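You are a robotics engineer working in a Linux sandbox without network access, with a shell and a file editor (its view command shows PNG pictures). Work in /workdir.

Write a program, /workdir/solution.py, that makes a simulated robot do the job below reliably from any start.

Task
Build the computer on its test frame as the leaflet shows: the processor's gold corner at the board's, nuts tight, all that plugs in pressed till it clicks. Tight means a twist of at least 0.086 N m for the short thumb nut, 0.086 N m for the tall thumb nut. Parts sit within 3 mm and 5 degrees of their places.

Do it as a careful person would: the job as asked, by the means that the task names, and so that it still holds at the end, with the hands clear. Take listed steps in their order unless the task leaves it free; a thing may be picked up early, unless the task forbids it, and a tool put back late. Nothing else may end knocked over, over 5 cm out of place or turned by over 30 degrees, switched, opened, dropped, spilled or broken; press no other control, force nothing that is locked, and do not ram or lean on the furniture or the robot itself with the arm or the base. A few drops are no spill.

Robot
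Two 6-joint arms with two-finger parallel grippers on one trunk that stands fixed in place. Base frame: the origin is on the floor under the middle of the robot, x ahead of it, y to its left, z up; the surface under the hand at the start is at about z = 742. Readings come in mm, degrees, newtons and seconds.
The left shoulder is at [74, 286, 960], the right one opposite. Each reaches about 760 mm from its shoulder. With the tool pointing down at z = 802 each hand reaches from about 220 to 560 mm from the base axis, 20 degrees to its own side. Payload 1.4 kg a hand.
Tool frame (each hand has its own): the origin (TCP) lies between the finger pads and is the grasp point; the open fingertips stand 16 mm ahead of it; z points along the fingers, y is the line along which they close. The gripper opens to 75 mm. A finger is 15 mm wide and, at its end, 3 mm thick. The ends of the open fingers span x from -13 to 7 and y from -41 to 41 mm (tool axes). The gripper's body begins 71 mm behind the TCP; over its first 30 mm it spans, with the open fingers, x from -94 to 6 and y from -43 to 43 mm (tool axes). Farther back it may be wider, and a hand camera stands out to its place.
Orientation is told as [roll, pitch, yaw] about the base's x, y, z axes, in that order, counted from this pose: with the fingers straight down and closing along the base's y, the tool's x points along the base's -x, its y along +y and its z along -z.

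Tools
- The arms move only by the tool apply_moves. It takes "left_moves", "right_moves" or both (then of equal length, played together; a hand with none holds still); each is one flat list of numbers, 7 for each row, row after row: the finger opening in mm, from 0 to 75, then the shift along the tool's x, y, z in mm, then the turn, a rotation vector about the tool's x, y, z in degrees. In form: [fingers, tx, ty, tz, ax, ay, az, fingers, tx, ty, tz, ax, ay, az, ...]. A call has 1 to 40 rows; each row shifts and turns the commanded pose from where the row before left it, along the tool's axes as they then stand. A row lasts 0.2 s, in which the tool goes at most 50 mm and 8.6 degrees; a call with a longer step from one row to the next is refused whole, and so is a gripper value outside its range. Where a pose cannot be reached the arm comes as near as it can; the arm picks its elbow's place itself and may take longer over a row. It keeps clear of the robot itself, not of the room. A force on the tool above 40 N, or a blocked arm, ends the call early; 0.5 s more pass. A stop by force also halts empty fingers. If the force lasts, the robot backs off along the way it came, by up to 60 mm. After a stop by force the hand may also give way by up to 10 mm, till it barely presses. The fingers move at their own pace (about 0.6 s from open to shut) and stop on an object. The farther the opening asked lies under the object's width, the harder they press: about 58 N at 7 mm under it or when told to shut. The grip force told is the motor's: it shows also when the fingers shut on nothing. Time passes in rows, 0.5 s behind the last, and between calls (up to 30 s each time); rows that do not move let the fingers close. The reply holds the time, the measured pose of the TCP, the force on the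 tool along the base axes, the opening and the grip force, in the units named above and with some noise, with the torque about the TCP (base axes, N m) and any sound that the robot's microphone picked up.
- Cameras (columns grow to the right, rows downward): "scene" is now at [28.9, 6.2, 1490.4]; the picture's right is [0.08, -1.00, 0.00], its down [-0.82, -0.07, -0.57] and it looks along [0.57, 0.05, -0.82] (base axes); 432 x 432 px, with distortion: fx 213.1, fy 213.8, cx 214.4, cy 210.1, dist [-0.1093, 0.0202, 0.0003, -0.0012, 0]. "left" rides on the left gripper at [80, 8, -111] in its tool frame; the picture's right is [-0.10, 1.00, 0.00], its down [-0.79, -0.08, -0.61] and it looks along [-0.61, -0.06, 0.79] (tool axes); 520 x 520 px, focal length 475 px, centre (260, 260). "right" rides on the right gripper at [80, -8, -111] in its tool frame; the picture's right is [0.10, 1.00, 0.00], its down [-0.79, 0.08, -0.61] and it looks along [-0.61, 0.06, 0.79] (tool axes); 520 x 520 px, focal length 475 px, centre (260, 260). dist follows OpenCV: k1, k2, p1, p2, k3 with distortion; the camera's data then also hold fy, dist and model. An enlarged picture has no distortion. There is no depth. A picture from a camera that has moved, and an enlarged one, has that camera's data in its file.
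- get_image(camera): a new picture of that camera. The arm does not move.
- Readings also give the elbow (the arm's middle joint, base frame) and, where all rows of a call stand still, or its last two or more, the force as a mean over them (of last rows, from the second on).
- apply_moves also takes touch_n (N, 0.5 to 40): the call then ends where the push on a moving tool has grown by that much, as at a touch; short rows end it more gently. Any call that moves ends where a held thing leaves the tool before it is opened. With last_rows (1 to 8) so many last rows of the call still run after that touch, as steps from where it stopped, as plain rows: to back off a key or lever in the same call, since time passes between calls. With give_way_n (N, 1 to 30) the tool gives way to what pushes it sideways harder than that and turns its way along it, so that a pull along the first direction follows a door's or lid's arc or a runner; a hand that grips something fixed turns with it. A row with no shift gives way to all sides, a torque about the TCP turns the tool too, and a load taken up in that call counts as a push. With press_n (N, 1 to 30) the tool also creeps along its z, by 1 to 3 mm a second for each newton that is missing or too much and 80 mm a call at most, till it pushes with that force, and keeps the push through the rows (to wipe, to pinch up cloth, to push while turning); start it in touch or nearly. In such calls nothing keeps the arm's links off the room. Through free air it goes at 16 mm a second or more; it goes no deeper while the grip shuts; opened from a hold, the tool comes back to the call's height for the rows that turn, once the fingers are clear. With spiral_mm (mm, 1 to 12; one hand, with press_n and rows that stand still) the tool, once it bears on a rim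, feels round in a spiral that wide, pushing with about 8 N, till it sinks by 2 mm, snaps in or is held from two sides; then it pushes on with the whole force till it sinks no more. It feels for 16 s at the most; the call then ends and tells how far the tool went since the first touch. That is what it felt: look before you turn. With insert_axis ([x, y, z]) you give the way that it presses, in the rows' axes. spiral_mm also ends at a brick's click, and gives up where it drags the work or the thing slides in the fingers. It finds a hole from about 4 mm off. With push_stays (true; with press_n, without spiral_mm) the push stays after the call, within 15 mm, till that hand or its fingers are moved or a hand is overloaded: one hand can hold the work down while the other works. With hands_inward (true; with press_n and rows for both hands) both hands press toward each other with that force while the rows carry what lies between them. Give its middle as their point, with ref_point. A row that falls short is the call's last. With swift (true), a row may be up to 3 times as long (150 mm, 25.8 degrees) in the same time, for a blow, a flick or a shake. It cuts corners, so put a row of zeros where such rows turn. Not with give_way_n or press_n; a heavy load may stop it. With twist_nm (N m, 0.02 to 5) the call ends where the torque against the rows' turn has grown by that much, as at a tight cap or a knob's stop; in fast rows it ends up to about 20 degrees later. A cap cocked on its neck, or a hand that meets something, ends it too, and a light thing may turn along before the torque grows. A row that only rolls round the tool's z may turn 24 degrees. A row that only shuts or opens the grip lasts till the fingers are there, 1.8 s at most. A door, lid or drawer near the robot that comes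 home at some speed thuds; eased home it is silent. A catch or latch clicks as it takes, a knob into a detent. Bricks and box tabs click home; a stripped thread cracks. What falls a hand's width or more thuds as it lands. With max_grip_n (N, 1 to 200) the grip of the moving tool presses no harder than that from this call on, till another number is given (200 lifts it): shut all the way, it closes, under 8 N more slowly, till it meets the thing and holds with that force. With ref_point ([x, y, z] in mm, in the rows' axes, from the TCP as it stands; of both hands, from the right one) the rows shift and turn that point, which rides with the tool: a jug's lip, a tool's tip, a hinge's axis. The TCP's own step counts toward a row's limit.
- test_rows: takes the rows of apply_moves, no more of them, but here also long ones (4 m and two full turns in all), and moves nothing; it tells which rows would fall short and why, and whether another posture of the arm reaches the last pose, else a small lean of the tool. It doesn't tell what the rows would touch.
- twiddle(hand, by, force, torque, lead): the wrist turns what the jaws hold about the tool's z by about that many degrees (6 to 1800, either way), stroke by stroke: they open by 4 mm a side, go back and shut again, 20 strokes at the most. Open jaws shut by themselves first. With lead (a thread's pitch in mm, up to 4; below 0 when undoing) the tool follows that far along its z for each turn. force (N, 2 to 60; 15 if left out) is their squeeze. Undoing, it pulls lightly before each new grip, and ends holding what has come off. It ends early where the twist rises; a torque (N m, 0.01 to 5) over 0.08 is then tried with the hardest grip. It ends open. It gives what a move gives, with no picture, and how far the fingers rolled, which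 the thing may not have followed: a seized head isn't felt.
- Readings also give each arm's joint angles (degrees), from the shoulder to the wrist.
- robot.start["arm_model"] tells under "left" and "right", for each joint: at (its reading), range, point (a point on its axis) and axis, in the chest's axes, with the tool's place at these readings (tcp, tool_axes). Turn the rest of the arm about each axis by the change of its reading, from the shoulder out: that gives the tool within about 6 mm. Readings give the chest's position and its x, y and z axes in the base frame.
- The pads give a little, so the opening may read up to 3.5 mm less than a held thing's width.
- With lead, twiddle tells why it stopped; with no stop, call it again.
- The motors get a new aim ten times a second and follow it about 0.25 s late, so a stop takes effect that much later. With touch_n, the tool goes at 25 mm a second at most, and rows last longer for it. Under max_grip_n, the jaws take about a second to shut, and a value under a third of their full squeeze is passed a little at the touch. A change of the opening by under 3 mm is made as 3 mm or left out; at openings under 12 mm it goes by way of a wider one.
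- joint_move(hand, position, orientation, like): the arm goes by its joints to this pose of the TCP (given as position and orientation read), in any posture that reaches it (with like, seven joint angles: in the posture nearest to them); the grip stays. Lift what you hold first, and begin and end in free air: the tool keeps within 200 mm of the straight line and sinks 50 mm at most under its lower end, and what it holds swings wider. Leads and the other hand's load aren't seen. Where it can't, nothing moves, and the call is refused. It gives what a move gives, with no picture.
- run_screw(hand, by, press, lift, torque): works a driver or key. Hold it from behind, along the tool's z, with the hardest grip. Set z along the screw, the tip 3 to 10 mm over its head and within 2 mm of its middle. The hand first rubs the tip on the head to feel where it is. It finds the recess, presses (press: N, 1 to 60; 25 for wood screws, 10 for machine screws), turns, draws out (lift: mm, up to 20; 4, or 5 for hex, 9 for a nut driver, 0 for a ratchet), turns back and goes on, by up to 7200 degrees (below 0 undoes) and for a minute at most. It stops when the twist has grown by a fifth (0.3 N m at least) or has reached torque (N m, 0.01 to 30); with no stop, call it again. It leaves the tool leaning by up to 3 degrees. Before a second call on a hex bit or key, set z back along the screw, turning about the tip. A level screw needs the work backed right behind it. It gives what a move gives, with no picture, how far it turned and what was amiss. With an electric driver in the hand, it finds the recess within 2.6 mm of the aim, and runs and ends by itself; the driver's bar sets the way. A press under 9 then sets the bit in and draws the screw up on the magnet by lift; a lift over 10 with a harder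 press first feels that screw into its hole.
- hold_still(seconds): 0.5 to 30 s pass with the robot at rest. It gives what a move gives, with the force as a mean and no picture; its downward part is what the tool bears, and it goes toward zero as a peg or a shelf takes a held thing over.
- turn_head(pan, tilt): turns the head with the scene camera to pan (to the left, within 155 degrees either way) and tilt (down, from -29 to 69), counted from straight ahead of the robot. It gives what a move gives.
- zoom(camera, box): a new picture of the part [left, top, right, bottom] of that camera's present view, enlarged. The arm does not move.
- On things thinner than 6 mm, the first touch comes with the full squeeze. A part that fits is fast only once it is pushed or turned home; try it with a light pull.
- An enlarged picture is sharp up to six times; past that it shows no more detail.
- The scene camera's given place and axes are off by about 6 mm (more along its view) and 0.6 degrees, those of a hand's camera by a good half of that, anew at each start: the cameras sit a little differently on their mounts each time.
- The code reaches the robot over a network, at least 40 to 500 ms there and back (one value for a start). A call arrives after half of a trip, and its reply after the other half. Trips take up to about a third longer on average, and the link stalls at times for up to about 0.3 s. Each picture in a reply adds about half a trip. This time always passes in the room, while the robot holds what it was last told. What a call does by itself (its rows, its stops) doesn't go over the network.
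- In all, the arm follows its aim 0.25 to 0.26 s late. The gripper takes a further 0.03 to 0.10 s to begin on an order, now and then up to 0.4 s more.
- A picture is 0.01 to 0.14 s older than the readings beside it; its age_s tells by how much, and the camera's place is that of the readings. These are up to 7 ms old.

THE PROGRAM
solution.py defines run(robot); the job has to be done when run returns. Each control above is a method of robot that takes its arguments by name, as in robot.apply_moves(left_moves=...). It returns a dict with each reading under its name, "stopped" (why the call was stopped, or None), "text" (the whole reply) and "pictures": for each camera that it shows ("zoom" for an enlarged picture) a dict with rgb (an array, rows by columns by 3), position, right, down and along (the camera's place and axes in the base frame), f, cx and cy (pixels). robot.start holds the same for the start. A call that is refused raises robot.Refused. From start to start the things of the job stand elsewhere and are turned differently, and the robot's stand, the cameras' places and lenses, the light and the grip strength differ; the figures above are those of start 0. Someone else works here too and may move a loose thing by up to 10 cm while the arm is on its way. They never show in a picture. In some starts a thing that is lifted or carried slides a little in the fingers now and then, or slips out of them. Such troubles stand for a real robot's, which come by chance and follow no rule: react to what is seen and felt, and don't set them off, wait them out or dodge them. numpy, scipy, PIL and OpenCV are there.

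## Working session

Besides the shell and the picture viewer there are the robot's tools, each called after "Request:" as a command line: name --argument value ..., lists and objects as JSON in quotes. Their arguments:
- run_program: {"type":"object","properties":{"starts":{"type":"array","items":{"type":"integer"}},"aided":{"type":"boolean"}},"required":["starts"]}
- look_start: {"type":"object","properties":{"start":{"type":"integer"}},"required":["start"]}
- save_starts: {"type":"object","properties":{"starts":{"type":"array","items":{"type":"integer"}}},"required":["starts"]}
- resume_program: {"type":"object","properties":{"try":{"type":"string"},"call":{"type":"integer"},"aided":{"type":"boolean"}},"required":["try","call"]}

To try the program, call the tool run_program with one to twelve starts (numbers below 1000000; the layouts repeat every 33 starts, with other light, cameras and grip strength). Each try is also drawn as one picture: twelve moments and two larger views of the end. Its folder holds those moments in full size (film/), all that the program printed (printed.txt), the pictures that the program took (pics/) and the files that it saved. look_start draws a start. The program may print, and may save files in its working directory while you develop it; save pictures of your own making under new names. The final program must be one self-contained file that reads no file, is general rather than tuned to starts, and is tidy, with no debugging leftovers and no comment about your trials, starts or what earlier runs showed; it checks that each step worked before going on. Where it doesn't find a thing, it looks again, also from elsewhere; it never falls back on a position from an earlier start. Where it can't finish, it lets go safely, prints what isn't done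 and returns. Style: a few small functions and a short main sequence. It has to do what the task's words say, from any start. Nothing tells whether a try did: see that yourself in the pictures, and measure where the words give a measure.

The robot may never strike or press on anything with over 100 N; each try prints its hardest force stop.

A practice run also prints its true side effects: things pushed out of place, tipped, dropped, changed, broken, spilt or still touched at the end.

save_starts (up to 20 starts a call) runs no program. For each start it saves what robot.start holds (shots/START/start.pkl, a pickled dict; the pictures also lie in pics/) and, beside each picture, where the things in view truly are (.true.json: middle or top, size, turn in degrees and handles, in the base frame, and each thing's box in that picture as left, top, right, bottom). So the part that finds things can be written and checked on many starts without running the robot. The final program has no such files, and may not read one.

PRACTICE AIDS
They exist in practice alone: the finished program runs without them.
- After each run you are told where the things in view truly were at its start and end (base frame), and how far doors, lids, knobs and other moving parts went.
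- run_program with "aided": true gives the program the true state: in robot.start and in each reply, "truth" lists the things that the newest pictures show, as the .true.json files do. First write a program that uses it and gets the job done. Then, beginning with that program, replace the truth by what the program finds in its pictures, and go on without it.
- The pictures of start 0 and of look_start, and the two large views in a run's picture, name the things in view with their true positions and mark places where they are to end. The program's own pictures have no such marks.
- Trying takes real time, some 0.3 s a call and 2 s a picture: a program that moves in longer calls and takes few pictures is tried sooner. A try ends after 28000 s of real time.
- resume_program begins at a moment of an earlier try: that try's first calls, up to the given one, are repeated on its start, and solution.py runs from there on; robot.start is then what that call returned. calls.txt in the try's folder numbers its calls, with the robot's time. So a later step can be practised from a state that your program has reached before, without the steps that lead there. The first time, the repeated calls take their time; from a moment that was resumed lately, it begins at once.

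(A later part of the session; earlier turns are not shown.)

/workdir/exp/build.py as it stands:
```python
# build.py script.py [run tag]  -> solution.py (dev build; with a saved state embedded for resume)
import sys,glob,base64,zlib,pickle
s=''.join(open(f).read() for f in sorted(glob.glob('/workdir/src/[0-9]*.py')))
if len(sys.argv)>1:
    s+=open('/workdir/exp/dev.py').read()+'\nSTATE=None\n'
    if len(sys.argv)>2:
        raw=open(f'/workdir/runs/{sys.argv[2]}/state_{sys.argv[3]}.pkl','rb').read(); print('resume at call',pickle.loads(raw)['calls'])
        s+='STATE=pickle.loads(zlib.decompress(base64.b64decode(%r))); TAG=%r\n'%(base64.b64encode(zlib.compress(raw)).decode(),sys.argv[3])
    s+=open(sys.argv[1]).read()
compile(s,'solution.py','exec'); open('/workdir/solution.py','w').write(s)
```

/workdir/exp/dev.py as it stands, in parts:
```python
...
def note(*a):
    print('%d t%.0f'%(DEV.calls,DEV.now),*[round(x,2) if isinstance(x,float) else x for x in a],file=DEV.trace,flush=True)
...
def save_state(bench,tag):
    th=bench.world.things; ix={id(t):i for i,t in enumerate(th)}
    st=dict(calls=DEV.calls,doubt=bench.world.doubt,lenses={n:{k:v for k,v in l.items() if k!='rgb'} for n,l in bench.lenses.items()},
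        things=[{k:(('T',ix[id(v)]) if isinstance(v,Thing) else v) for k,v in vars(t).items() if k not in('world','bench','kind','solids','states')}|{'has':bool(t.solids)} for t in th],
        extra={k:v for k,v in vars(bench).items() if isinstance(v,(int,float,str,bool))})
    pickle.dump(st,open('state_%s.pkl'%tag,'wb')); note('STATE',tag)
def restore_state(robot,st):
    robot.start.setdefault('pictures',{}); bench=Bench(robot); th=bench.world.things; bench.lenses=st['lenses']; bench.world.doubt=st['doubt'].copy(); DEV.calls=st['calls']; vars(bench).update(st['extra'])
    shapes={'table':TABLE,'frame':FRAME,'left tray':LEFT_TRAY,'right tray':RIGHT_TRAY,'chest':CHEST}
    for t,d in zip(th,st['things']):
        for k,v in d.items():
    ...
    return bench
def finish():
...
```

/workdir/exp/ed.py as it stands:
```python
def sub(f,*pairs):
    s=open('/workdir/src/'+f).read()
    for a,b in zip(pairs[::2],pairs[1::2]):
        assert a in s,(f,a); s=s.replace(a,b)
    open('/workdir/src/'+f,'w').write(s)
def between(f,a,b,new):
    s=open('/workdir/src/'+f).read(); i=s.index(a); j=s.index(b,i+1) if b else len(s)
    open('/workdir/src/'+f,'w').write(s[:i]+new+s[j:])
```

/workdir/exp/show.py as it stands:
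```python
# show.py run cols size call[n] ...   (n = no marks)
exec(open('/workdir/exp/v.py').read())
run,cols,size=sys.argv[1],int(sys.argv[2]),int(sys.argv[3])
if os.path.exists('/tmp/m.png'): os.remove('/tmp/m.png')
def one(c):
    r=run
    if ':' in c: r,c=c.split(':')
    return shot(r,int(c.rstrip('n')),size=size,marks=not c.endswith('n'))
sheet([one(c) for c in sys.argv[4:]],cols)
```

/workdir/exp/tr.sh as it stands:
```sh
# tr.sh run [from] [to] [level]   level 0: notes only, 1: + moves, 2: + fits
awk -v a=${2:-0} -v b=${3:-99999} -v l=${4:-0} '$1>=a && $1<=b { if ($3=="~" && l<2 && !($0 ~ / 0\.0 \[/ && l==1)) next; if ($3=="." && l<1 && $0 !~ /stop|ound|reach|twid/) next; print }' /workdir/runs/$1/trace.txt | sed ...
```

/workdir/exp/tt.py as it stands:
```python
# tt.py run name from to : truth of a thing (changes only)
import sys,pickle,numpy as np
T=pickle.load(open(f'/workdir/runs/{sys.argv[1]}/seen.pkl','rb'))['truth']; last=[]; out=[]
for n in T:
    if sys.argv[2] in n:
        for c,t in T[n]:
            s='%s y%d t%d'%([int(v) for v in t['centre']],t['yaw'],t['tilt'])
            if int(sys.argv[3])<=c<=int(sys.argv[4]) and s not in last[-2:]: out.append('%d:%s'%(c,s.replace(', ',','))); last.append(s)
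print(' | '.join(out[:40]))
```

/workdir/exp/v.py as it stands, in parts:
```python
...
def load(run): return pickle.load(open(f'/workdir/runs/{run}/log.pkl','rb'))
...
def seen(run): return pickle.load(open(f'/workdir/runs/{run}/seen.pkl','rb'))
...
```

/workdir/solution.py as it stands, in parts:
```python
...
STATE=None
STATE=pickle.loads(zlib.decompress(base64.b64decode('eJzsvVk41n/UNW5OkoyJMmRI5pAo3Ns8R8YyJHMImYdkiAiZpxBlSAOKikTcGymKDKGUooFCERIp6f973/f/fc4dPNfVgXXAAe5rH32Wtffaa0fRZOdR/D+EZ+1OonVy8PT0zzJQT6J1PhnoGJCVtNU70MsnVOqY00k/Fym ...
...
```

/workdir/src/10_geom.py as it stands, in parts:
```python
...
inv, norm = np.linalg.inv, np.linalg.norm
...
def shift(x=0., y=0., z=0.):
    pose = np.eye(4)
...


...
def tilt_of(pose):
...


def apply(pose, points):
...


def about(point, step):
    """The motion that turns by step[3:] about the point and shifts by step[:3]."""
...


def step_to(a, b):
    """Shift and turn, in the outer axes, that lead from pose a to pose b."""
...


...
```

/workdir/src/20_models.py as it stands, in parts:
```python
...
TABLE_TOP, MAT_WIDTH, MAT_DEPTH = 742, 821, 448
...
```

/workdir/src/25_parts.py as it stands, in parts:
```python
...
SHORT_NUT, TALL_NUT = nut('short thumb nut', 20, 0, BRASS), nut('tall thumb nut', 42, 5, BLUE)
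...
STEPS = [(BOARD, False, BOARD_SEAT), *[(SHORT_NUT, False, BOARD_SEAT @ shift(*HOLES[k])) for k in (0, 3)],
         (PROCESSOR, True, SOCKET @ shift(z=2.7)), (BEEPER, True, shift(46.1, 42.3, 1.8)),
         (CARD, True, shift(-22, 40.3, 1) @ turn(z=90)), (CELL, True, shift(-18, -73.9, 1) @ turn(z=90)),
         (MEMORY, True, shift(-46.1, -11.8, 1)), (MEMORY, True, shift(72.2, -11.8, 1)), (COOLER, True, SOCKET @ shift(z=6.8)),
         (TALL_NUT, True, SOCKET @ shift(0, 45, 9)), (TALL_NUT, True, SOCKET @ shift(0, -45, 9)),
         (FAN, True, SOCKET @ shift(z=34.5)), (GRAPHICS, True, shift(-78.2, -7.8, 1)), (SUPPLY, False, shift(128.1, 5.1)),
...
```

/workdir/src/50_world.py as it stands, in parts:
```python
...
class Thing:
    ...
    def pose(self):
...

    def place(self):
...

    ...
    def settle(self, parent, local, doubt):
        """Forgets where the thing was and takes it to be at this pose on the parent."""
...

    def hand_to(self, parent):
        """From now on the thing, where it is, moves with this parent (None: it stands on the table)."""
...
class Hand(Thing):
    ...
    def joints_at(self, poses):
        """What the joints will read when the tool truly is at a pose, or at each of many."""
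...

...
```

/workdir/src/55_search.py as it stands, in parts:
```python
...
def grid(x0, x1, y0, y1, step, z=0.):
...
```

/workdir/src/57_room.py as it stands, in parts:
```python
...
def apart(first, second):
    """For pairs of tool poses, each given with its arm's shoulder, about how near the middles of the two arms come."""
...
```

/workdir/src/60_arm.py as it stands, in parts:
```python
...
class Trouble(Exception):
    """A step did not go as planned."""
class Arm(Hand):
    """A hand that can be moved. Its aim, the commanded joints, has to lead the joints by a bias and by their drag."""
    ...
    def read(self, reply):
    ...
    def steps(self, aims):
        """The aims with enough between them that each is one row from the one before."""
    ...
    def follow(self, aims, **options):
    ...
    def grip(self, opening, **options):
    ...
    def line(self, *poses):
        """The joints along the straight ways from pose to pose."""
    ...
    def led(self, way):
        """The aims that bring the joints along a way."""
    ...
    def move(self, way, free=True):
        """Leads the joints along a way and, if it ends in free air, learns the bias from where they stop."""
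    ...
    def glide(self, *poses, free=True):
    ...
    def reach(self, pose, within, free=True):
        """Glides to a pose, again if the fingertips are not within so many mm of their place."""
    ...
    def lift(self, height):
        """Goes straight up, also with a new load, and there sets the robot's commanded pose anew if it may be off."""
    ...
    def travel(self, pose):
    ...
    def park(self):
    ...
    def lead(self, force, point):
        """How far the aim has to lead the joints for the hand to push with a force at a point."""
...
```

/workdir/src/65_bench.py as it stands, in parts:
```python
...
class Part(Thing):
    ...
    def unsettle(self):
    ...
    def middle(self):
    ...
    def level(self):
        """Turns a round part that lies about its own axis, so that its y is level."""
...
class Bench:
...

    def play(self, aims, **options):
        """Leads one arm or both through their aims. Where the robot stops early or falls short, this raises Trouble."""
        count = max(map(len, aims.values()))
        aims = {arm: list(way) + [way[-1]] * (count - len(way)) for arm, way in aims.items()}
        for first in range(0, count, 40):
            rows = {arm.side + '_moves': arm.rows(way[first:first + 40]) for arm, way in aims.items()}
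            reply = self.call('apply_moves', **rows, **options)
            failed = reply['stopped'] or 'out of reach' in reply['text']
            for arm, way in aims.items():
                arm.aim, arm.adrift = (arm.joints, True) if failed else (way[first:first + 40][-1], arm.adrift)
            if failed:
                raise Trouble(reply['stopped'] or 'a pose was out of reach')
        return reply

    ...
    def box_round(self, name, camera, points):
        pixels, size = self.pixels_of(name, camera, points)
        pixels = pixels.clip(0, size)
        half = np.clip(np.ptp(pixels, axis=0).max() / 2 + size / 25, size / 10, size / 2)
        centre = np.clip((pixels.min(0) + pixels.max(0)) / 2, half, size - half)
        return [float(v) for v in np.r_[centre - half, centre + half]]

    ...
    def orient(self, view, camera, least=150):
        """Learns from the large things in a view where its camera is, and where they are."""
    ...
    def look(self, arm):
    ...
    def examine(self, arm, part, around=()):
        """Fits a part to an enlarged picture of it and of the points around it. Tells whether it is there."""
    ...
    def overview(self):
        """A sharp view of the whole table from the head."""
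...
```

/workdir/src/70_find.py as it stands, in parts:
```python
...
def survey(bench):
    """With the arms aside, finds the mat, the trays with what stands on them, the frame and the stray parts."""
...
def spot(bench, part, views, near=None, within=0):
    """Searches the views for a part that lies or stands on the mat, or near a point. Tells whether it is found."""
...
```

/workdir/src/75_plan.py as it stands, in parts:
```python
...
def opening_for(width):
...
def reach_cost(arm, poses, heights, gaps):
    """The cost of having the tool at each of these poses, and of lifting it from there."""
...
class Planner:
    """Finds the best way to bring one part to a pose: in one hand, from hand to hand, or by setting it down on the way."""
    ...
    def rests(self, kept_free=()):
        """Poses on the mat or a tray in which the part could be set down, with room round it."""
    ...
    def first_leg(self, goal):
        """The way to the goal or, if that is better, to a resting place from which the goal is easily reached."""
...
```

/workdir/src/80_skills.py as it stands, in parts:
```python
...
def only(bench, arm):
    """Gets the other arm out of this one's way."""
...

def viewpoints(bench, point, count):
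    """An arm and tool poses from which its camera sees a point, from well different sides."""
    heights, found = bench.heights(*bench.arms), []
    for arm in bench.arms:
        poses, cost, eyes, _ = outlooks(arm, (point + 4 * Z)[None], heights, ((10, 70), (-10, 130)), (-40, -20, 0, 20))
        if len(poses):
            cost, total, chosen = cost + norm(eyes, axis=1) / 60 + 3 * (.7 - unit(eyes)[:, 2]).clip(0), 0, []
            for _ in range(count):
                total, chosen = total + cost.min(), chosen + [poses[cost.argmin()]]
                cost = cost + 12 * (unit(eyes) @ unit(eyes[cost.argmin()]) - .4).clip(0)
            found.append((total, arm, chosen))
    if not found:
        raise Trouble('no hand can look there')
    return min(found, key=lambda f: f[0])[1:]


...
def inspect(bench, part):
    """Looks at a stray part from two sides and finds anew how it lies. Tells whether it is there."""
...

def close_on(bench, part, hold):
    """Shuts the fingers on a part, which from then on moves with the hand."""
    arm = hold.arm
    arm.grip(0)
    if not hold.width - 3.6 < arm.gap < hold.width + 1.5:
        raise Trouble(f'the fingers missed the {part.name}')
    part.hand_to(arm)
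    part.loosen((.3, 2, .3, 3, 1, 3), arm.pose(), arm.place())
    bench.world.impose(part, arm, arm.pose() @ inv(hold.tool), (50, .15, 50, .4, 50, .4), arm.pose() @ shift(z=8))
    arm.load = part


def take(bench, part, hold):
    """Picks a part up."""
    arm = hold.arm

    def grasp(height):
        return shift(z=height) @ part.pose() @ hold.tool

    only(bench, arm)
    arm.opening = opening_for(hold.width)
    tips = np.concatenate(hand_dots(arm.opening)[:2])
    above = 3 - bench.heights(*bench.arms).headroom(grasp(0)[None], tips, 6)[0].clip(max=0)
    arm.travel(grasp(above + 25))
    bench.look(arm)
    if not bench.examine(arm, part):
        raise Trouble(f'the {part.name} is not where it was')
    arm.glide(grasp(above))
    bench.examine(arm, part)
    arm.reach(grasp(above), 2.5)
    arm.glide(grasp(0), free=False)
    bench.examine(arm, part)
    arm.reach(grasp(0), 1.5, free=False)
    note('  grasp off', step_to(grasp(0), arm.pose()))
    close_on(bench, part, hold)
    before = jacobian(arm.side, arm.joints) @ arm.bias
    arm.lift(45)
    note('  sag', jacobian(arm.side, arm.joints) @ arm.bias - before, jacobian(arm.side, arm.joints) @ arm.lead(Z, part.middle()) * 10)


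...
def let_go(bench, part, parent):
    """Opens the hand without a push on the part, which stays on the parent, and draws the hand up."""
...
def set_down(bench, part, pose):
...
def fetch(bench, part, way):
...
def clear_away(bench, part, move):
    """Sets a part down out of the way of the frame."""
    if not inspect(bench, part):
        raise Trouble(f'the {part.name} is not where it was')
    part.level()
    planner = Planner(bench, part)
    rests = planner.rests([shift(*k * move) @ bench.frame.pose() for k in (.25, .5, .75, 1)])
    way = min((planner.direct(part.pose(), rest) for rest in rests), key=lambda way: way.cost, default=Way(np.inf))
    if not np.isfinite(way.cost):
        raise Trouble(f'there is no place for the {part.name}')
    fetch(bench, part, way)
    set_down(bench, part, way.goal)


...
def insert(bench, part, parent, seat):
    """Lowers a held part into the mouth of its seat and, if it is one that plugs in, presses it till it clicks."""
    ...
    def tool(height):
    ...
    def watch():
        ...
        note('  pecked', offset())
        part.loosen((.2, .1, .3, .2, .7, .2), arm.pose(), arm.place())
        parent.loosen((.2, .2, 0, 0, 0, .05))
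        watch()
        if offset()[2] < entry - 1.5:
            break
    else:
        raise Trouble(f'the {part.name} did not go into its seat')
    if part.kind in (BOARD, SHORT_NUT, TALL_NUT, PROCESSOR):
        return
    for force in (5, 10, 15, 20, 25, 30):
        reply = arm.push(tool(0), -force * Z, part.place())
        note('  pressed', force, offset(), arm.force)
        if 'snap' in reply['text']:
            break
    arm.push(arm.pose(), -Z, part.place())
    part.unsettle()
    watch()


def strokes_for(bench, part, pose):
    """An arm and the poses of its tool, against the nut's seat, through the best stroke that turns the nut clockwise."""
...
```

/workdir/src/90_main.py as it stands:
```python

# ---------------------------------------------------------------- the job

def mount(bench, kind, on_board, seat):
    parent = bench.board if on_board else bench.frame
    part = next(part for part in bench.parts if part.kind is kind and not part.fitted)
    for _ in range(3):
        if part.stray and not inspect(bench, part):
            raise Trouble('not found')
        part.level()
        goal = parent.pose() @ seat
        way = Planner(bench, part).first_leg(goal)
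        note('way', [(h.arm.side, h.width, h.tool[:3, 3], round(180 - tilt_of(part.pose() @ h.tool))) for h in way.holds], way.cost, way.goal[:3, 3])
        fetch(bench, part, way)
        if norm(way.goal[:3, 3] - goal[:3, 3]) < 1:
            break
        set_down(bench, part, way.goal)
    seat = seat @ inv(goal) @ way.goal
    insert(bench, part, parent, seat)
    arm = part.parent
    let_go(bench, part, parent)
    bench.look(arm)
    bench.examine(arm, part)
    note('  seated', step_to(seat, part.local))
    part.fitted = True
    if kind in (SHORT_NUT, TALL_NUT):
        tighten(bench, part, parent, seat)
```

Request:
resume_program --try "016_start0" --call 66 --aided true

```text
start 0: the program ran to its end; ended at 500 s after 201 calls; force stops 0; side effects: none; picture: runs/019_start0/film.png
truly, at the start (base frame, mm): test frame middle [434.0, 8.0, 758.0], turned -88.0 degrees; main board middle [531.0, 303.0, 779.0], turned -87.0 degrees; processor middle [304.0, 235.0, 758.0], turned 3.0 degrees; finned cooler middle [246.0, 104.0, 759.0], turned -43.0 degrees; power supply middle [370.0, -347.0, 788.0], turned -89.0 degrees; tall thumb nut middle [427.0, 414.0, 752.0], turned 89.0 degrees; memory module middle [434.0, -189.0, 766.0], turned -91.0 degrees; solid state drive middle [579.0, -192.0, 798.0], turned -91.0 degrees; aerial middle [592.0, -298.0, 802.0], turned -91.0 degrees; tall thumb nut middle [386.0, 284.0, 754.0], turned -167.0 degrees; memory module middle [433.0, -231.0, 766.0], turned -91.0 degrees; solid state drive middle [578.0, -237.0, 798.0], turned -91.0 degrees; aerial middle [591.0, -353.0, 802.0], turned -91.0 degrees; graphics card middle [432.0, -278.0, 782.0], turned -91.0 degrees; cooler fan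 middle [298.0, -266.0, 755.0], turned -143.0 degrees; beeper middle [614.0, 121.0, 748.0], turned -38.0 degrees
truly, at the end (base frame, mm): test frame middle [420.0, 27.0, 758.0], turned -88.0 degrees; main board middle [424.0, 67.0, 779.0], turned -88.0 degrees; processor middle [304.0, 235.0, 758.0], turned 3.0 degrees; finned cooler middle [246.0, 104.0, 759.0], turned -43.0 degrees; power supply middle [370.0, -347.0, 788.0], turned -89.0 degrees; tall thumb nut middle [427.0, 414.0, 752.0], turned 87.0 degrees; memory module middle [434.0, -189.0, 766.0], turned -91.0 degrees; solid state drive middle [579.0, -192.0, 798.0], turned -91.0 degrees; aerial middle [592.0, -298.0, 802.0], turned -91.0 degrees; short thumb nut middle [496.0, 144.0, 774.0], turned 66.0 degrees; tall thumb nut middle [386.0, 284.0, 754.0], turned -167.0 degrees; memory module middle [433.0, -231.0, 766.0], turned -91.0 degrees; solid state drive middle [578.0, -237.0, 798.0], turned -91.0 degrees; aerial middle [591.0, -353.0, 802.0], turned -91.0 degrees; graphics card middle [432.0, -278.0, 782.0], turned -91.0 degrees; cooler fan middle [298.0, -266.0, 755.0], turned -143.0 degrees
```

```bash
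cd /workdir && W=130 bash exp/tr.sh 019_start0 0 999 0 | grep -v "STATE\|stroke [1-9] \|stroke 1[0-6]" | sed 's/^[0-9]* t[0-9]* //'; grep heard runs/019_start0/trace.txt | cut -c1-10,110-; python exp/tt.py 019_start0 short 165 210 | sed 's/\[496,144,//g; s/ t0//g';  python exp/show.py 019_start0 3 400 89 93 94
```

```text
way [('left', (16), array([13.4, 0 , 24.3]), 35)] 4.49 [499.8 145.6 764.6]
grasp off [-0.2 0.3 0.3 -0.1 -0.3 0]
sag [-1.7 -0.3 1.8 -0.2 0.3 -0.1] [-14.8 -12.9 30.1 -4.4 5.6 1.7]
watcher 3.07 [-230.3 -238.9 194.6]
off [-2.9 -2.8 26.3 -0.3 -0.2 0.3]
off [-0.6 -1 12.1 -0.3 -0.1 0.1]
pecked [-1 -0.5 2.4 0.1 0.8 -0.1]
off [0 0.2 2.9 0.2 0.2 -0.2]
seated [0.6 0.5 3.4 0 0.1 8.5]
tighten 3.47 left 13
stroke 0 20 [0.3 -0.3 -0.3] [-0.9 -0.1 -1.3 0.3] 14.4 0.07 16.9
stroke 17 20 [1 0.4 0.2] [-0.3 1.2 1 0.3] 14.1 0.03 16.8
stroke 18 20 [1 0.9 -0.1] [-0.1 0 0.7 0.2] 14.1 0.08 16.5
stroke 19 20 [-0.8 -0.2 0.1] [0.1 0.1 0.9 0.2] 14.1 0.09 16.7
stroke 20 20 [-1.1 -0.5 0.8] [0.1 -0.3 1.6 0.3] 14.1 0.06 16.3
stroke 21 20 [0.4 0.6 0.9] [0.2 0.1 1.7 0.3] 14.1 0.11 16.1
stroke 22 20 [0 1 0.9] [-0.1 0.3 0.8 0] 14.1 0.11 16.6
stroke 23 30 [-0.3 1.2 0.6] [0.7 0.8 1.9 0.7] 14.1 0.17 28.1
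stroke 24 40 [-1.4 0.3 0.6] [-0.8 0.5 0.4 1.5] 14.7 0.23 38.2
stroke 25 200 [-2.5 0.4 -0.2] [-1.8 -0.1 0.1 0.3] 14.1 0.09 58.2
stroke 26 200 [-2.2 -0.1 -0.3] [-0.3 0.6 0.6 0.9] 14.4 0.14 58.3
165:776] y-57 | 166:776] y-58 | 167:776] y-147 | 171:776] y-148 | 172:776] y123 | 173:776] y122 | 177:776] y33 | 184:776] y32 | 185:776] y-57 | 190:776] y-58 | 191:776] y-147 | 195:776] y-148 | 196:775] y123 | 200:775] y122 | 201:775] y33 | 205:775] y32 | 206:775] y-57 | 210:775] y-58
```

View /tmp/m.png

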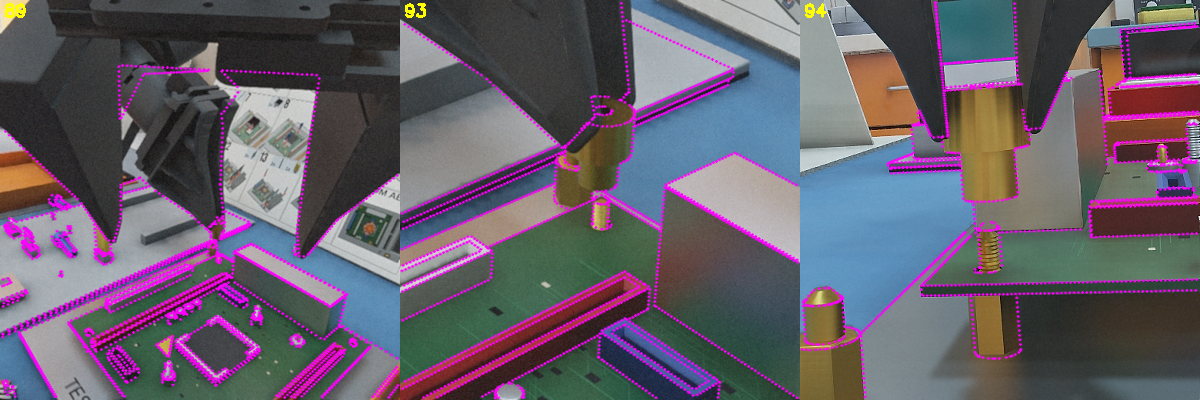

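```bash
cd /workdir && python exp/tt.py 019_start0 short 208 300 | sed 's/\[496,144,//g; s/ t0//g'; W=110 bash exp/tr.sh 019_start0 222 300 1 | grep "n1[0-9]\|n2[0-9]\|stroke" | sed 's/t[0-9]* //'; tail -3 runs/019_start0/printed.txt; python - <<'EOF'
import pickle
T=pickle.load(open('/workdir/runs/019_start0/seen.pkl','rb'))['truth']; print(T['short thumb nut'][-1]); print(list(T))
EOF
```

```text
208:775] y-57 | 210:775] y-58 | 211:775] y-147 | 217:775] y-148 | 218:775] y123 | 224:774] y33 | 228:774] y32 | 229:774] y-57 | 234:774] y-58 | 235:774] y-147 | 240:774] y124 | 248:774] y94 | 256:774] y69 | 264:774] y66
224  l n14 p[499.4 145.7 795.5] F[10.5 -1.6 -0.4] g14.1
224 stroke 20 20 [-1.1 -0.5 0.8] [0.1 -0.3 1.6 0.3] 14.1 0.06 16.3
226  l n14 p[498.9 146.4 794.9] F[3.8 -0.3 -0.3] g27.2
229  l n14 p[499.5 146.2 795.6] F[-10.9 5 0.7] g14.1
229 stroke 21 20 [0.4 0.6 0.9] [0.2 0.1 1.7 0.3] 14.1 0.11 16.1
231  l n14 p[497.6 146.8 795.2] F[1.7 0.1 -0.9] g27.2
235  l n14 p[499.2 146.3 794.7] F[2 -0.5 -0.7] g14.1
235 stroke 22 20 [0 1 0.9] [-0.1 0.3 0.8 0] 14.1 0.11 16.6
237  l n14 p[498.2 147.4 794.7] F[-4.7 1.8 1] g27.2
240  l n14 p[499.9 146.9 795.8] F[-4.1 2.4 0.1] g14.1
240 stroke 23 30 [-0.3 1.2 0.6] [0.7 0.8 1.9 0.7] 14.1 0.17 28.1
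242  l n14 p[497.6 147.5 794.9] F[3.4 -0.2 -1.6] g26.9
248  l n14 p[498.5 146.6 794.3] F[-12.8 3.9 0.5] g14.7
248 stroke 24 40 [-1.4 0.3 0.6] [-0.8 0.5 0.4 1.5] 14.7 0.23 38.2
250  l n14 p[497.8 148.3 794.3] F[6.2 -1.5 -0.4] g26.6
256  l n14 p[497.4 146 794] F[-7 1.3 -0.5] g14.1
256 stroke 25 200 [-2.5 0.4 -0.2] [-1.8 -0.1 0.1 0.3] 14.1 0.09 58.2
258  l n14 p[498.3 148.6 794.4] F[5.6 -0.8 -1] g27.2
264  l n14 p[499 146.7 794.5] F[-11.4 3.3 0.2] g14.4
264 stroke 26 200 [-2.2 -0.1 -0.3] [-0.3 0.6 0.6 0.9] 14.4 0.14 58.3
266  l n14 p[496.7 148.2 795.5] F[4.4 -0.9 -0.5] g27.5
(267, {'name': 'short thumb nut', 'centre': [496.0, 144.0, 774.0], 'size': [16.0, 16.0, 20.0], 'yaw': 66.0, 'tilt': 0, 'foot_top_z': [764.0, 784.0]})
['test frame', 'main board', 'processor', 'finned cooler', 'power supply', 'memory module', 'solid state drive', 'aerial', 'graphics card', 'cooler fan', 'boot stick', 'orange box', 'board holder', 'tall thumb nut', 'short thumb nut', 'beeper']
```

```bash
cd /workdir
cat > /tmp/e.py <<'EOF'
exec(open('/workdir/exp/ed.py').read())
sub('65_bench.py','''                arm.aim, arm.adrift = (arm.joints, True) if failed else (way[first:first + 40][-1], arm.adrift)
''','''                arm.aim = arm.joints if failed else way[first:first + 40][-1]
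                arm.adrift |= bool(failed) and 'now the measured one' not in reply['text']
''')
EOF
python /tmp/e.py; cat > exp/r5.py <<'EOF'
def tighten(bench, part, parent, seat):
    arm, tools = strokes_for(bench, part, parent.pose() @ seat)
    only(bench, arm)
    arm.opening = 27
    arm.travel(shift(z=30) @ parent.pose() @ seat @ tools[0])
    bench.look(arm)
    arm.glide(shift(z=14) @ parent.pose() @ seat @ tools[0])
    for stroke in range(28):
        if stroke==21: save_state(bench,'n')
        if stroke%4==0 or stroke>21: bench.look(arm)
        poses = parent.pose() @ seat @ tools
        arm.reach(poses[0], 1.5, free=False)
        arm.grip(0, max_grip_n=45); out=[]
        try: arm.follow(arm.led(arm.joints_at(poses[1:])),twist_nm=.1); out.append('full')
        except Trouble as e: out.append(str(e)[:90 if stroke in(23,24) else 20])
        out.append(round(step_to(poses[-1], arm.pose())[5],1))
        if stroke>19:
            for k in range(3):
                goal=about(apply(arm.pose(),0*Z),np.r_[0,0,0,0,0,-3])@arm.pose()
                r=arm.move(arm.line(goal),False); out.append((round(step_to(goal,arm.pose())[5],1),r[arm.side + '_wrist_torque'][2]))
        note('  stroke', stroke, *out)
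        arm.grip(27, max_grip_n=200)
        arm.glide(poses[0], free=False)
    arm.lift(40)
def run(robot):
    try:
        bench=restore_state(robot,STATE)
        mount(bench,*STEPS[1])
    except Exception:
        print(traceback.format_exc()[-600:])
    finish()
EOF
python exp/build.py exp/r5.py 016_start0 1
```

```text
resume at call 66
```

Request:
resume_program --try "016_start0" --call 66 --aided true

```text
start 0: the program ran to its end; ended at 659 s after 247 calls; force stops 0; side effects: none; picture: runs/020_start0/film.png
truly, at the start (base frame, mm): test frame middle [434.0, 8.0, 758.0], turned -88.0 degrees; main board middle [531.0, 303.0, 779.0], turned -87.0 degrees; processor middle [304.0, 235.0, 758.0], turned 3.0 degrees; finned cooler middle [246.0, 104.0, 759.0], turned -43.0 degrees; power supply middle [370.0, -347.0, 788.0], turned -89.0 degrees; tall thumb nut middle [427.0, 414.0, 752.0], turned 89.0 degrees; memory module middle [434.0, -189.0, 766.0], turned -91.0 degrees; solid state drive middle [579.0, -192.0, 798.0], turned -91.0 degrees; aerial middle [592.0, -298.0, 802.0], turned -91.0 degrees; tall thumb nut middle [386.0, 284.0, 754.0], turned -167.0 degrees; memory module middle [433.0, -231.0, 766.0], turned -91.0 degrees; solid state drive middle [578.0, -237.0, 798.0], turned -91.0 degrees; aerial middle [591.0, -353.0, 802.0], turned -91.0 degrees; graphics card middle [432.0, -278.0, 782.0], turned -91.0 degrees; cooler fan middle [298.0, -266.0, 755.0], turned -143.0 degrees; beeper middle [614.0, 121.0, 748.0], turned -38.0 degrees
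truly, at the end (base frame, mm): test frame middle [420.0, 27.0, 758.0], turned -88.0 degrees; main board middle [424.0, 66.0, 779.0], turned -88.0 degrees; processor middle [304.0, 235.0, 758.0], turned 3.0 degrees; finned cooler middle [246.0, 104.0, 759.0], turned -43.0 degrees; power supply middle [370.0, -347.0, 788.0], turned -89.0 degrees; memory module middle [434.0, -189.0, 766.0], turned -91.0 degrees; solid state drive middle [579.0, -192.0, 798.0], turned -91.0 degrees; aerial middle [592.0, -298.0, 802.0], turned -91.0 degrees; short thumb nut middle [496.0, 144.0, 774.0], turned 94.0 degrees; tall thumb nut middle [386.0, 284.0, 754.0], turned -167.0 degrees; memory module middle [433.0, -231.0, 766.0], turned -91.0 degrees; solid state drive middle [578.0, -237.0, 798.0], turned -91.0 degrees; aerial middle [591.0, -353.0, 802.0], turned -91.0 degrees; graphics card middle [432.0, -278.0, 782.0], turned -91.0 degrees; cooler fan middle [298.0, -266.0, 755.0], turned -143.0 degrees; wireless card middle [352.0, 303.0, 763.0], turned -87.0 degrees
```

```bash
cd /workdir && W=170 bash exp/tr.sh 020_start0 0 999 0 | grep  "stroke" | sed 's/^[0-9]* t[0-9]* *stroke//' | tr '\n' '|';  python exp/tt.py 020_start0 short 190 300 | sed 's/\[496,144,//g; s/ t0//g'; grep heard runs/020_start0/trace.txt | cut -c1-10,110-
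```

```text
 0 full 0.2| 1 full 0.6| 2 full 0.6| 3 full 0.6| 4 full 0.4| 5 full 0.6| 6 full 0.6| 7 full 0.3| 8 full 0.6| 9 full 0.5| 10 full 0.5| 11 full 0.7| 12 stopped in row 25 (l 31.4| 13 stopped in row 4 (le 166.4| 14 stopped in row 3 (le 166.2| 15 stopped in row 5 (le 164.0| 16 stopped in row 3 (le 163.0| 17 stopped in row 4 (le 161.7| 18 stopped in row 6 (le 161.5| 19 stopped in row 4 (le 158.8| 20 stopped in row 6 (le 159.0 ((1.7), 0.31) ((1.6), 0.15) ((2.2), 0.21)| 21 stopped in row 5 (le 157.3 ((1.3), 0.23) ((1.7), 0.23) ((1.9), 0.37)| 22 stopped in row 7 (le 154.4 ((1.6), 0.34) ((1.7), 0.37) ((1.6), 0.25)| 23 stopped in row 6 (left hand): the torque grew by the amount asked; the commanded pose is n 152.7 ((1.6), 0.2) ((1.9), 0.23) ((1.7), 0.24)| 24 stopped in row 3 (left hand): the torque grew by the amount asked; the commanded pose is n 178.6 ((1.5), 0.27) ((1.9), 0.19) ((1.4), 0.16)| 25 stopped in row 3 (le 177.7 ((1.4), 0.18) ((1.7), 0.15) ((1.6), 0.12)| 26 stopped in row 3 (le 179.5 ((1.2), 0.18) ((1.5), 0.17) ((1.0), 0.16)| 27 stopped in row 3 (le 179.0 ((1.3), 0.19) ((1.2), 0.12) ((1.3), 0.16)|190:774] y109 | 194:774] y108 | 204:774] y105 | 219:774] y104 | 224:774] y102 | 239:774] y101 | 242:774] y100 | 252:774] y99 | 259:774] y98 | 260:774] y97 | 262:774] y96 | 273:774] y95 | 292:774] y94
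```

```bash
cd /workdir && cat > /tmp/e.py <<'EOF'
exec(open('/workdir/exp/ed.py').read())
between('80_skills.py','def tighten',None,'''def tighten(bench, part, parent, seat):
    """Turns a nut down on its post, stroke by stroke, until it is so tight that the fingers slip on it."""
    arm, tools = strokes_for(bench, part, parent.pose() @ seat)

    def stroke(count, **stop):
        poses = parent.pose() @ seat @ tools[:count]
        arm.reach(poses[0], 1.5, free=False)
        arm.grip(0, max_grip_n=45)
        if not 12 < arm.gap < 18:
            raise Trouble(f'the fingers missed the {part.name}')
        reply = bench.play({arm: arm.steps(arm.led(arm.joints_at(poses[1:])))}, 'torque grew', **stop)
        turned = np.argmin([norm(step_to(pose, arm.pose())) for pose in poses])
        note('  stroke', turned, step_to(poses[turned], arm.pose())[:3])
        arm.grip(27, max_grip_n=200)
        arm.move(arm.joints_at(poses[turned::-1]), free=False)
        return reply['stopped']

    only(bench, arm)
    arm.opening = 27
    arm.travel(shift(z=30) @ parent.pose() @ seat @ tools[0])
    bench.look(arm)
    arm.glide(shift(z=14) @ parent.pose() @ seat @ tools[0])
    for count in range(480 // len(tools)):
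        if count % 4 == 0:
            bench.look(arm)
        if stroke(len(tools), twist_nm=.1) and not stroke(7) and stroke(6, twist_nm=.1):
            part.settle(parent, seat, (.3, .3, 1.5, .5, .5, .5))
            return arm.lift(40)
    raise Trouble(f'the {part.name} does not get tight')
''')
sub('65_bench.py','def play(self, aims, **options):','def play(self, aims, expected=None, **options):',
'''falls short, this raises Trouble."""''','''falls short, this raises Trouble, unless that is expected."""''',
'''            if failed:
                raise''','''            if failed and expected and expected in reply['text']:
                break
            if failed:
                raise''')
EOF
python /tmp/e.py; W=140 bash exp/tr.sh 016_start0 112 121 2 | grep -v STATE | sed 's/t[0-9]* //';  W=140 bash exp/tr.sh 016_start4 177 182 2 | sed 's/t[0-9]* //'; python exp/show.py 016_start0 4 300 114 118 120 121 016_start4:174 016_start4:177 016_start4:181 016_start4:182
```

```text
112  l n40 p[325.3 392 824.1] F[4.1 0.9 -1.4] g74.9
113  l n14 p[278.9 412.1 820.3] F[2.9 0.1 -2.8] g74.9
114 ~ 114 left tray 0.62 [-1 1.1 -0.1 -0.1 0 -0] 0.1s
116  l n27 p[314.8 402.6 810.3] F[-2.3 -0.5 -0.2] g74.9
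117 ~ 117 left tray 0.62 [-1.6 -0.1 0.1 -0.1 0.2 -0.1] 0.1s
118 ~ 118 short thumb nut 0.72 [0.2 0.4 0.4 -0.4 0.6 -0.8] 0.1s
118 way [('left', (16), array([0 , 0 , -1.3]), 1)] 9.44 [305 281 768.2]
119  l n12 p[275.6 402.8 798.1] F[3.5 -0.2 0.5] g27.2
120 ~ 120 left tray 0.69 [0.9 1.6 -2.2 0.1 0.1 0] 0.1s
121 ~ 121 short thumb nut 0.0 [0 0 0 0 0 -0] 0.3s
121 FAILED 2 the short thumb nut is not where it was
177 ~ 177 short thumb nut 0.59 [3.1 0.4 -0.3 1.8 -2.4 0.2] 0.1s
177 way [('left', (16), array([10.1, 0 , 25.1]), 45)] 3.4 [362.6 9.5 764.8]
178  r n40 p[236.5 -520.8 985.4] F[4.3 -4.9 1.8] g74.6
179  r n7 p[150.4 -517 1000.2] F[1.7 -1.4 0.5] g74.6
180  l n28 p[308.4 284.6 803.1] F[0.6 0.9 0.8] g26.9
181 ~ 181 main board 0.52 [0.5 -0.6 1.8 -0.2 0.1 0.1] 0.3s
181 ~ 181 frame 0.51 [-0.7 -0.1 0 -0.1 0 -0.1] 0.3s
181 ~ 181 left tray 0.83 [-0.1 0.2 -0.3 -0.1 0 0.1] 0.0s
181 ~ 181 right tray 0.74 [-0.3 -0.2 0.7 -0.1 0 -0] 0.1s
182 ~ 182 short thumb nut 0.0 [0 0 0 0 0 -0] 0.2s
182 FAILED 2 the short thumb nut is not where it was
```

View /tmp/m.png

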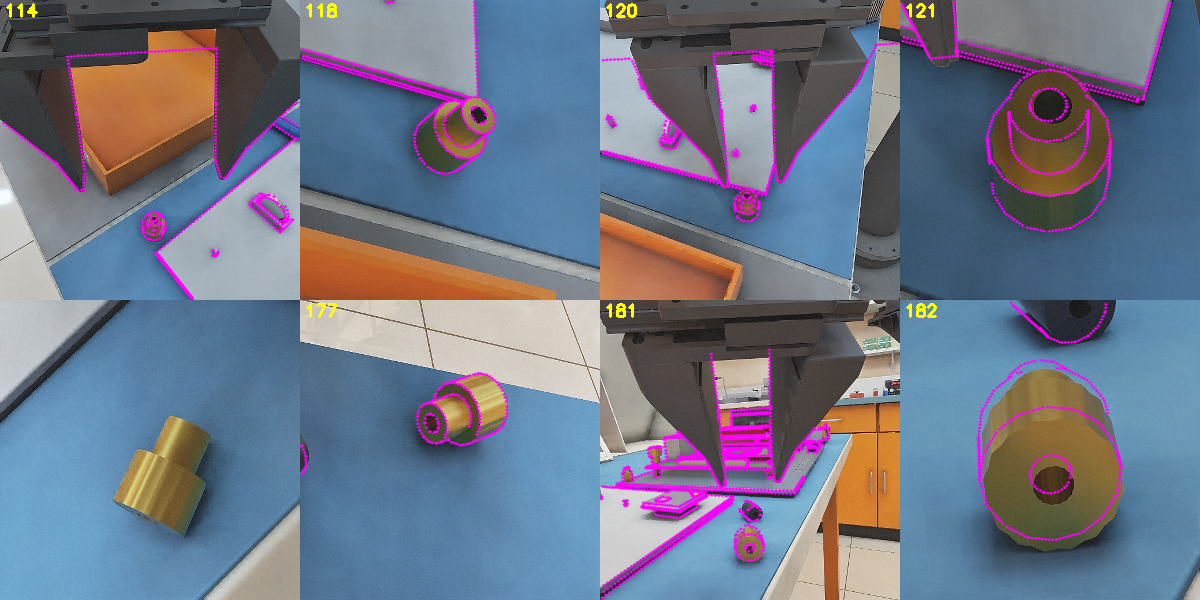

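```bash
cd /workdir && cat > /tmp/e.py <<'EOF'
exec(open('/workdir/exp/ed.py').read())
sub('65_bench.py','''        half = np.clip(np.ptp(pixels, axis=0).max() / 2 + size / 25, size / 10, size / 2)
''','''        least = size / 2 * max(self.lenses[name]['f'] / norm(points.mean(0) - camera.place()) / 6.5, .18)
        half = min(max(np.ptp(pixels, axis=0).max() / 2 + size / 25, least), size / 2)
''')
between('80_skills.py','def close_on','def close_on','') if 0 else None
sub('80_skills.py','''def close_on(''','''def find(bench, part):
    """Makes sure where a stray part is: where it was, else wherever the head or a hand sees it."""
    if part.solids and inspect(bench, part):
        return
    part.solids = None
    for arm in bench.arms:
        arm.park()
    view = bench.overview()
    bench.orient(view, bench.head)
    if spot(bench, part, [view]) and inspect(bench, part):
        return
    x, y, z = bench.table.place()
    points = grid(x + 70, x + MAT_DEPTH, y - MAT_WIDTH + 90, y, 160, z)
    for point in sorted(points, key=lambda point: norm(point - part.middle())):
        arm, poses = viewpoints(bench, point, 1, ((-50, 190), (-75, 240)))
        only(bench, arm)
        arm.opening = 75
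        arm.travel(poses[0])
        if spot(bench, part, [bench.look(arm)], point, 150) and inspect(bench, part):
            return
    raise Trouble(f'the {part.name} is not in sight')


def close_on(''',
'def viewpoints(bench, point, count):','def viewpoints(bench, point, count, offsets=((10, 70), (-10, 130))):','heights, ((10, 70), (-10, 130)), (-40','heights, offsets, (-40',
'''        raise Trouble(f'the {part.name} is not where it was')
    arm.glide(grasp(above))''','''        part.stray = True
        raise Trouble(f'the {part.name} is not where it was')
    arm.glide(grasp(above))''',
'''    if not inspect(bench, part):
        raise Trouble(f'the {part.name} is not where it was')
    part.level()
''','''    find(bench, part)
    part.level()
''',
'''    if not hold.width - 3.6 < arm.gap < hold.width + 1.5:
''','''    if not hold.width - 3.6 < arm.gap < hold.width + 1.5 or arm.gap < 1:
        part.stray = not isinstance(part.parent, Arm)
''')
open('/workdir/src/90_main.py','w').write('''

# ---------------------------------------------------------------- the job

def bring(bench, part, goal):
    """Gets a part into a hand that can take it to the goal. Gives the goal, turned as suits that hand."""
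    for _ in range(4):
        if part.stray:
            find(bench, part)
        part.level()
        way = Planner(bench, part).first_leg(goal)
        note('way', [(h.arm.side, h.width, h.tool[:3, 3], round(180 - tilt_of(part.pose() @ h.tool))) for h in way.holds], way.cost, way.goal[:3, 3])
        fetch(bench, part, way)
        if norm(way.goal[:3, 3] - goal[:3, 3]) < 1:
            return way.goal
        set_down(bench, part, way.goal)
    raise Trouble(f'the {part.name} does not come to hand')


def mount(bench, part, parent, seat):
    """One step of the leaflet."""
    if not part.fitted:
        seat = inv(parent.pose()) @ bring(bench, part, parent.pose() @ seat) if 0 else seat
        goal = parent.pose() @ seat
        turned = seat @ inv(goal) @ bring(bench, part, goal)
        arm, watchers = part.parent, insert(bench, part, parent, turned)
        let_go(bench, part, parent)
        for watcher in watchers:
            bench.examine(watcher, part, apply(parent.pose() @ seat, grid(-25, 26, -25, 26, 50)))
        note('  seated', step_to(turned, part.local))
        part.fitted = True
    if part.kind in (SHORT_NUT, TALL_NUT):
        tighten(bench, part, parent, seat)


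def put_aside(bench, part):
    """Sets down a part that is in a hand."""
    arm, planner = part.parent, Planner(bench, part)
    poses = np.array([pose for rest in planner.rests() for pose in rest @ part.kind.turns])
    cost = reach_cost(arm, poses @ inv(part.local), planner.heights, [opening_for(arm.gap + 1)])
    if not np.isfinite(cost.min()):
        raise Trouble(f'there is no place for the {part.name}')
    only(bench, arm)
    set_down(bench, part, poses[cost.argmin()])


def recover(bench):
    """After some trouble, gets both hands free and empty."""
    for arm in bench.arms:
        part = arm.load
        if part and (arm.gap < 1 or part.parent is not arm):
            if part.parent is arm:
                part.hand_to(None)
                part.solids, part.stray = None, True
            arm.load = None
        if not arm.load:
            arm.grip(max(opening_for(arm.gap + 1), arm.opening), max_grip_n=200)
        if arm.place()[2] < 900:
            arm.lift(40)
    for arm in bench.arms:
        if arm.load:
            put_aside(bench, arm.load)


def persist(action, bench, *arguments):
    """Does something, and tries again after trouble."""
    for attempt in range(4):
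        try:
            if attempt:
                recover(bench)
            return action(bench, *arguments)
        except Trouble as trouble:
            note('TROUBLE', trouble)
            last = trouble
    raise last
''')
sub('90_main.py','''        seat = inv(parent.pose()) @ bring(bench, part, parent.pose() @ seat) if 0 else seat
''','','arm, watchers = part.parent, insert(bench, part, parent, turned)','watchers = insert(bench, part, parent, turned)')
sub('80_skills.py','PROCESSOR):\n        return\n','PROCESSOR):\n        return watchers\n','''    part.unsettle()
    watch()
''','''    part.unsettle()
    watch()
    return watchers
''')
EOF
python /tmp/e.py; cat > exp/r3.py <<'EOF'
SKIP=globals().get('SKIP',())
def run(robot):
    try:
        if STATE: bench=restore_state(robot,STATE); first=int(TAG)
        else:
            bench=Bench(robot); survey(bench); save_state(bench,'s'); first=0
            persist(bring_frame_near,bench)
        for i,(kind,on_board,seat) in list(enumerate(STEPS))[first:]:
            note('STEP',i,kind.name); save_state(bench,str(i))
            part=next(p for p in bench.parts if p.kind is kind and not p.fitted)
            try: persist(mount,bench,part,bench.board if on_board else bench.frame,seat)
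            except Trouble as e:
                note('FAILED',i,e); print(i,str(e)[:70])
                if i==0: break
                recover(bench); part.fitted=True
            finish()
        for arm in bench.arms: arm.park()
    except Exception:
        print(traceback.format_exc()[-400:])
    finish()
EOF
python exp/build.py exp/r3.py
```

```text
(no output)
```

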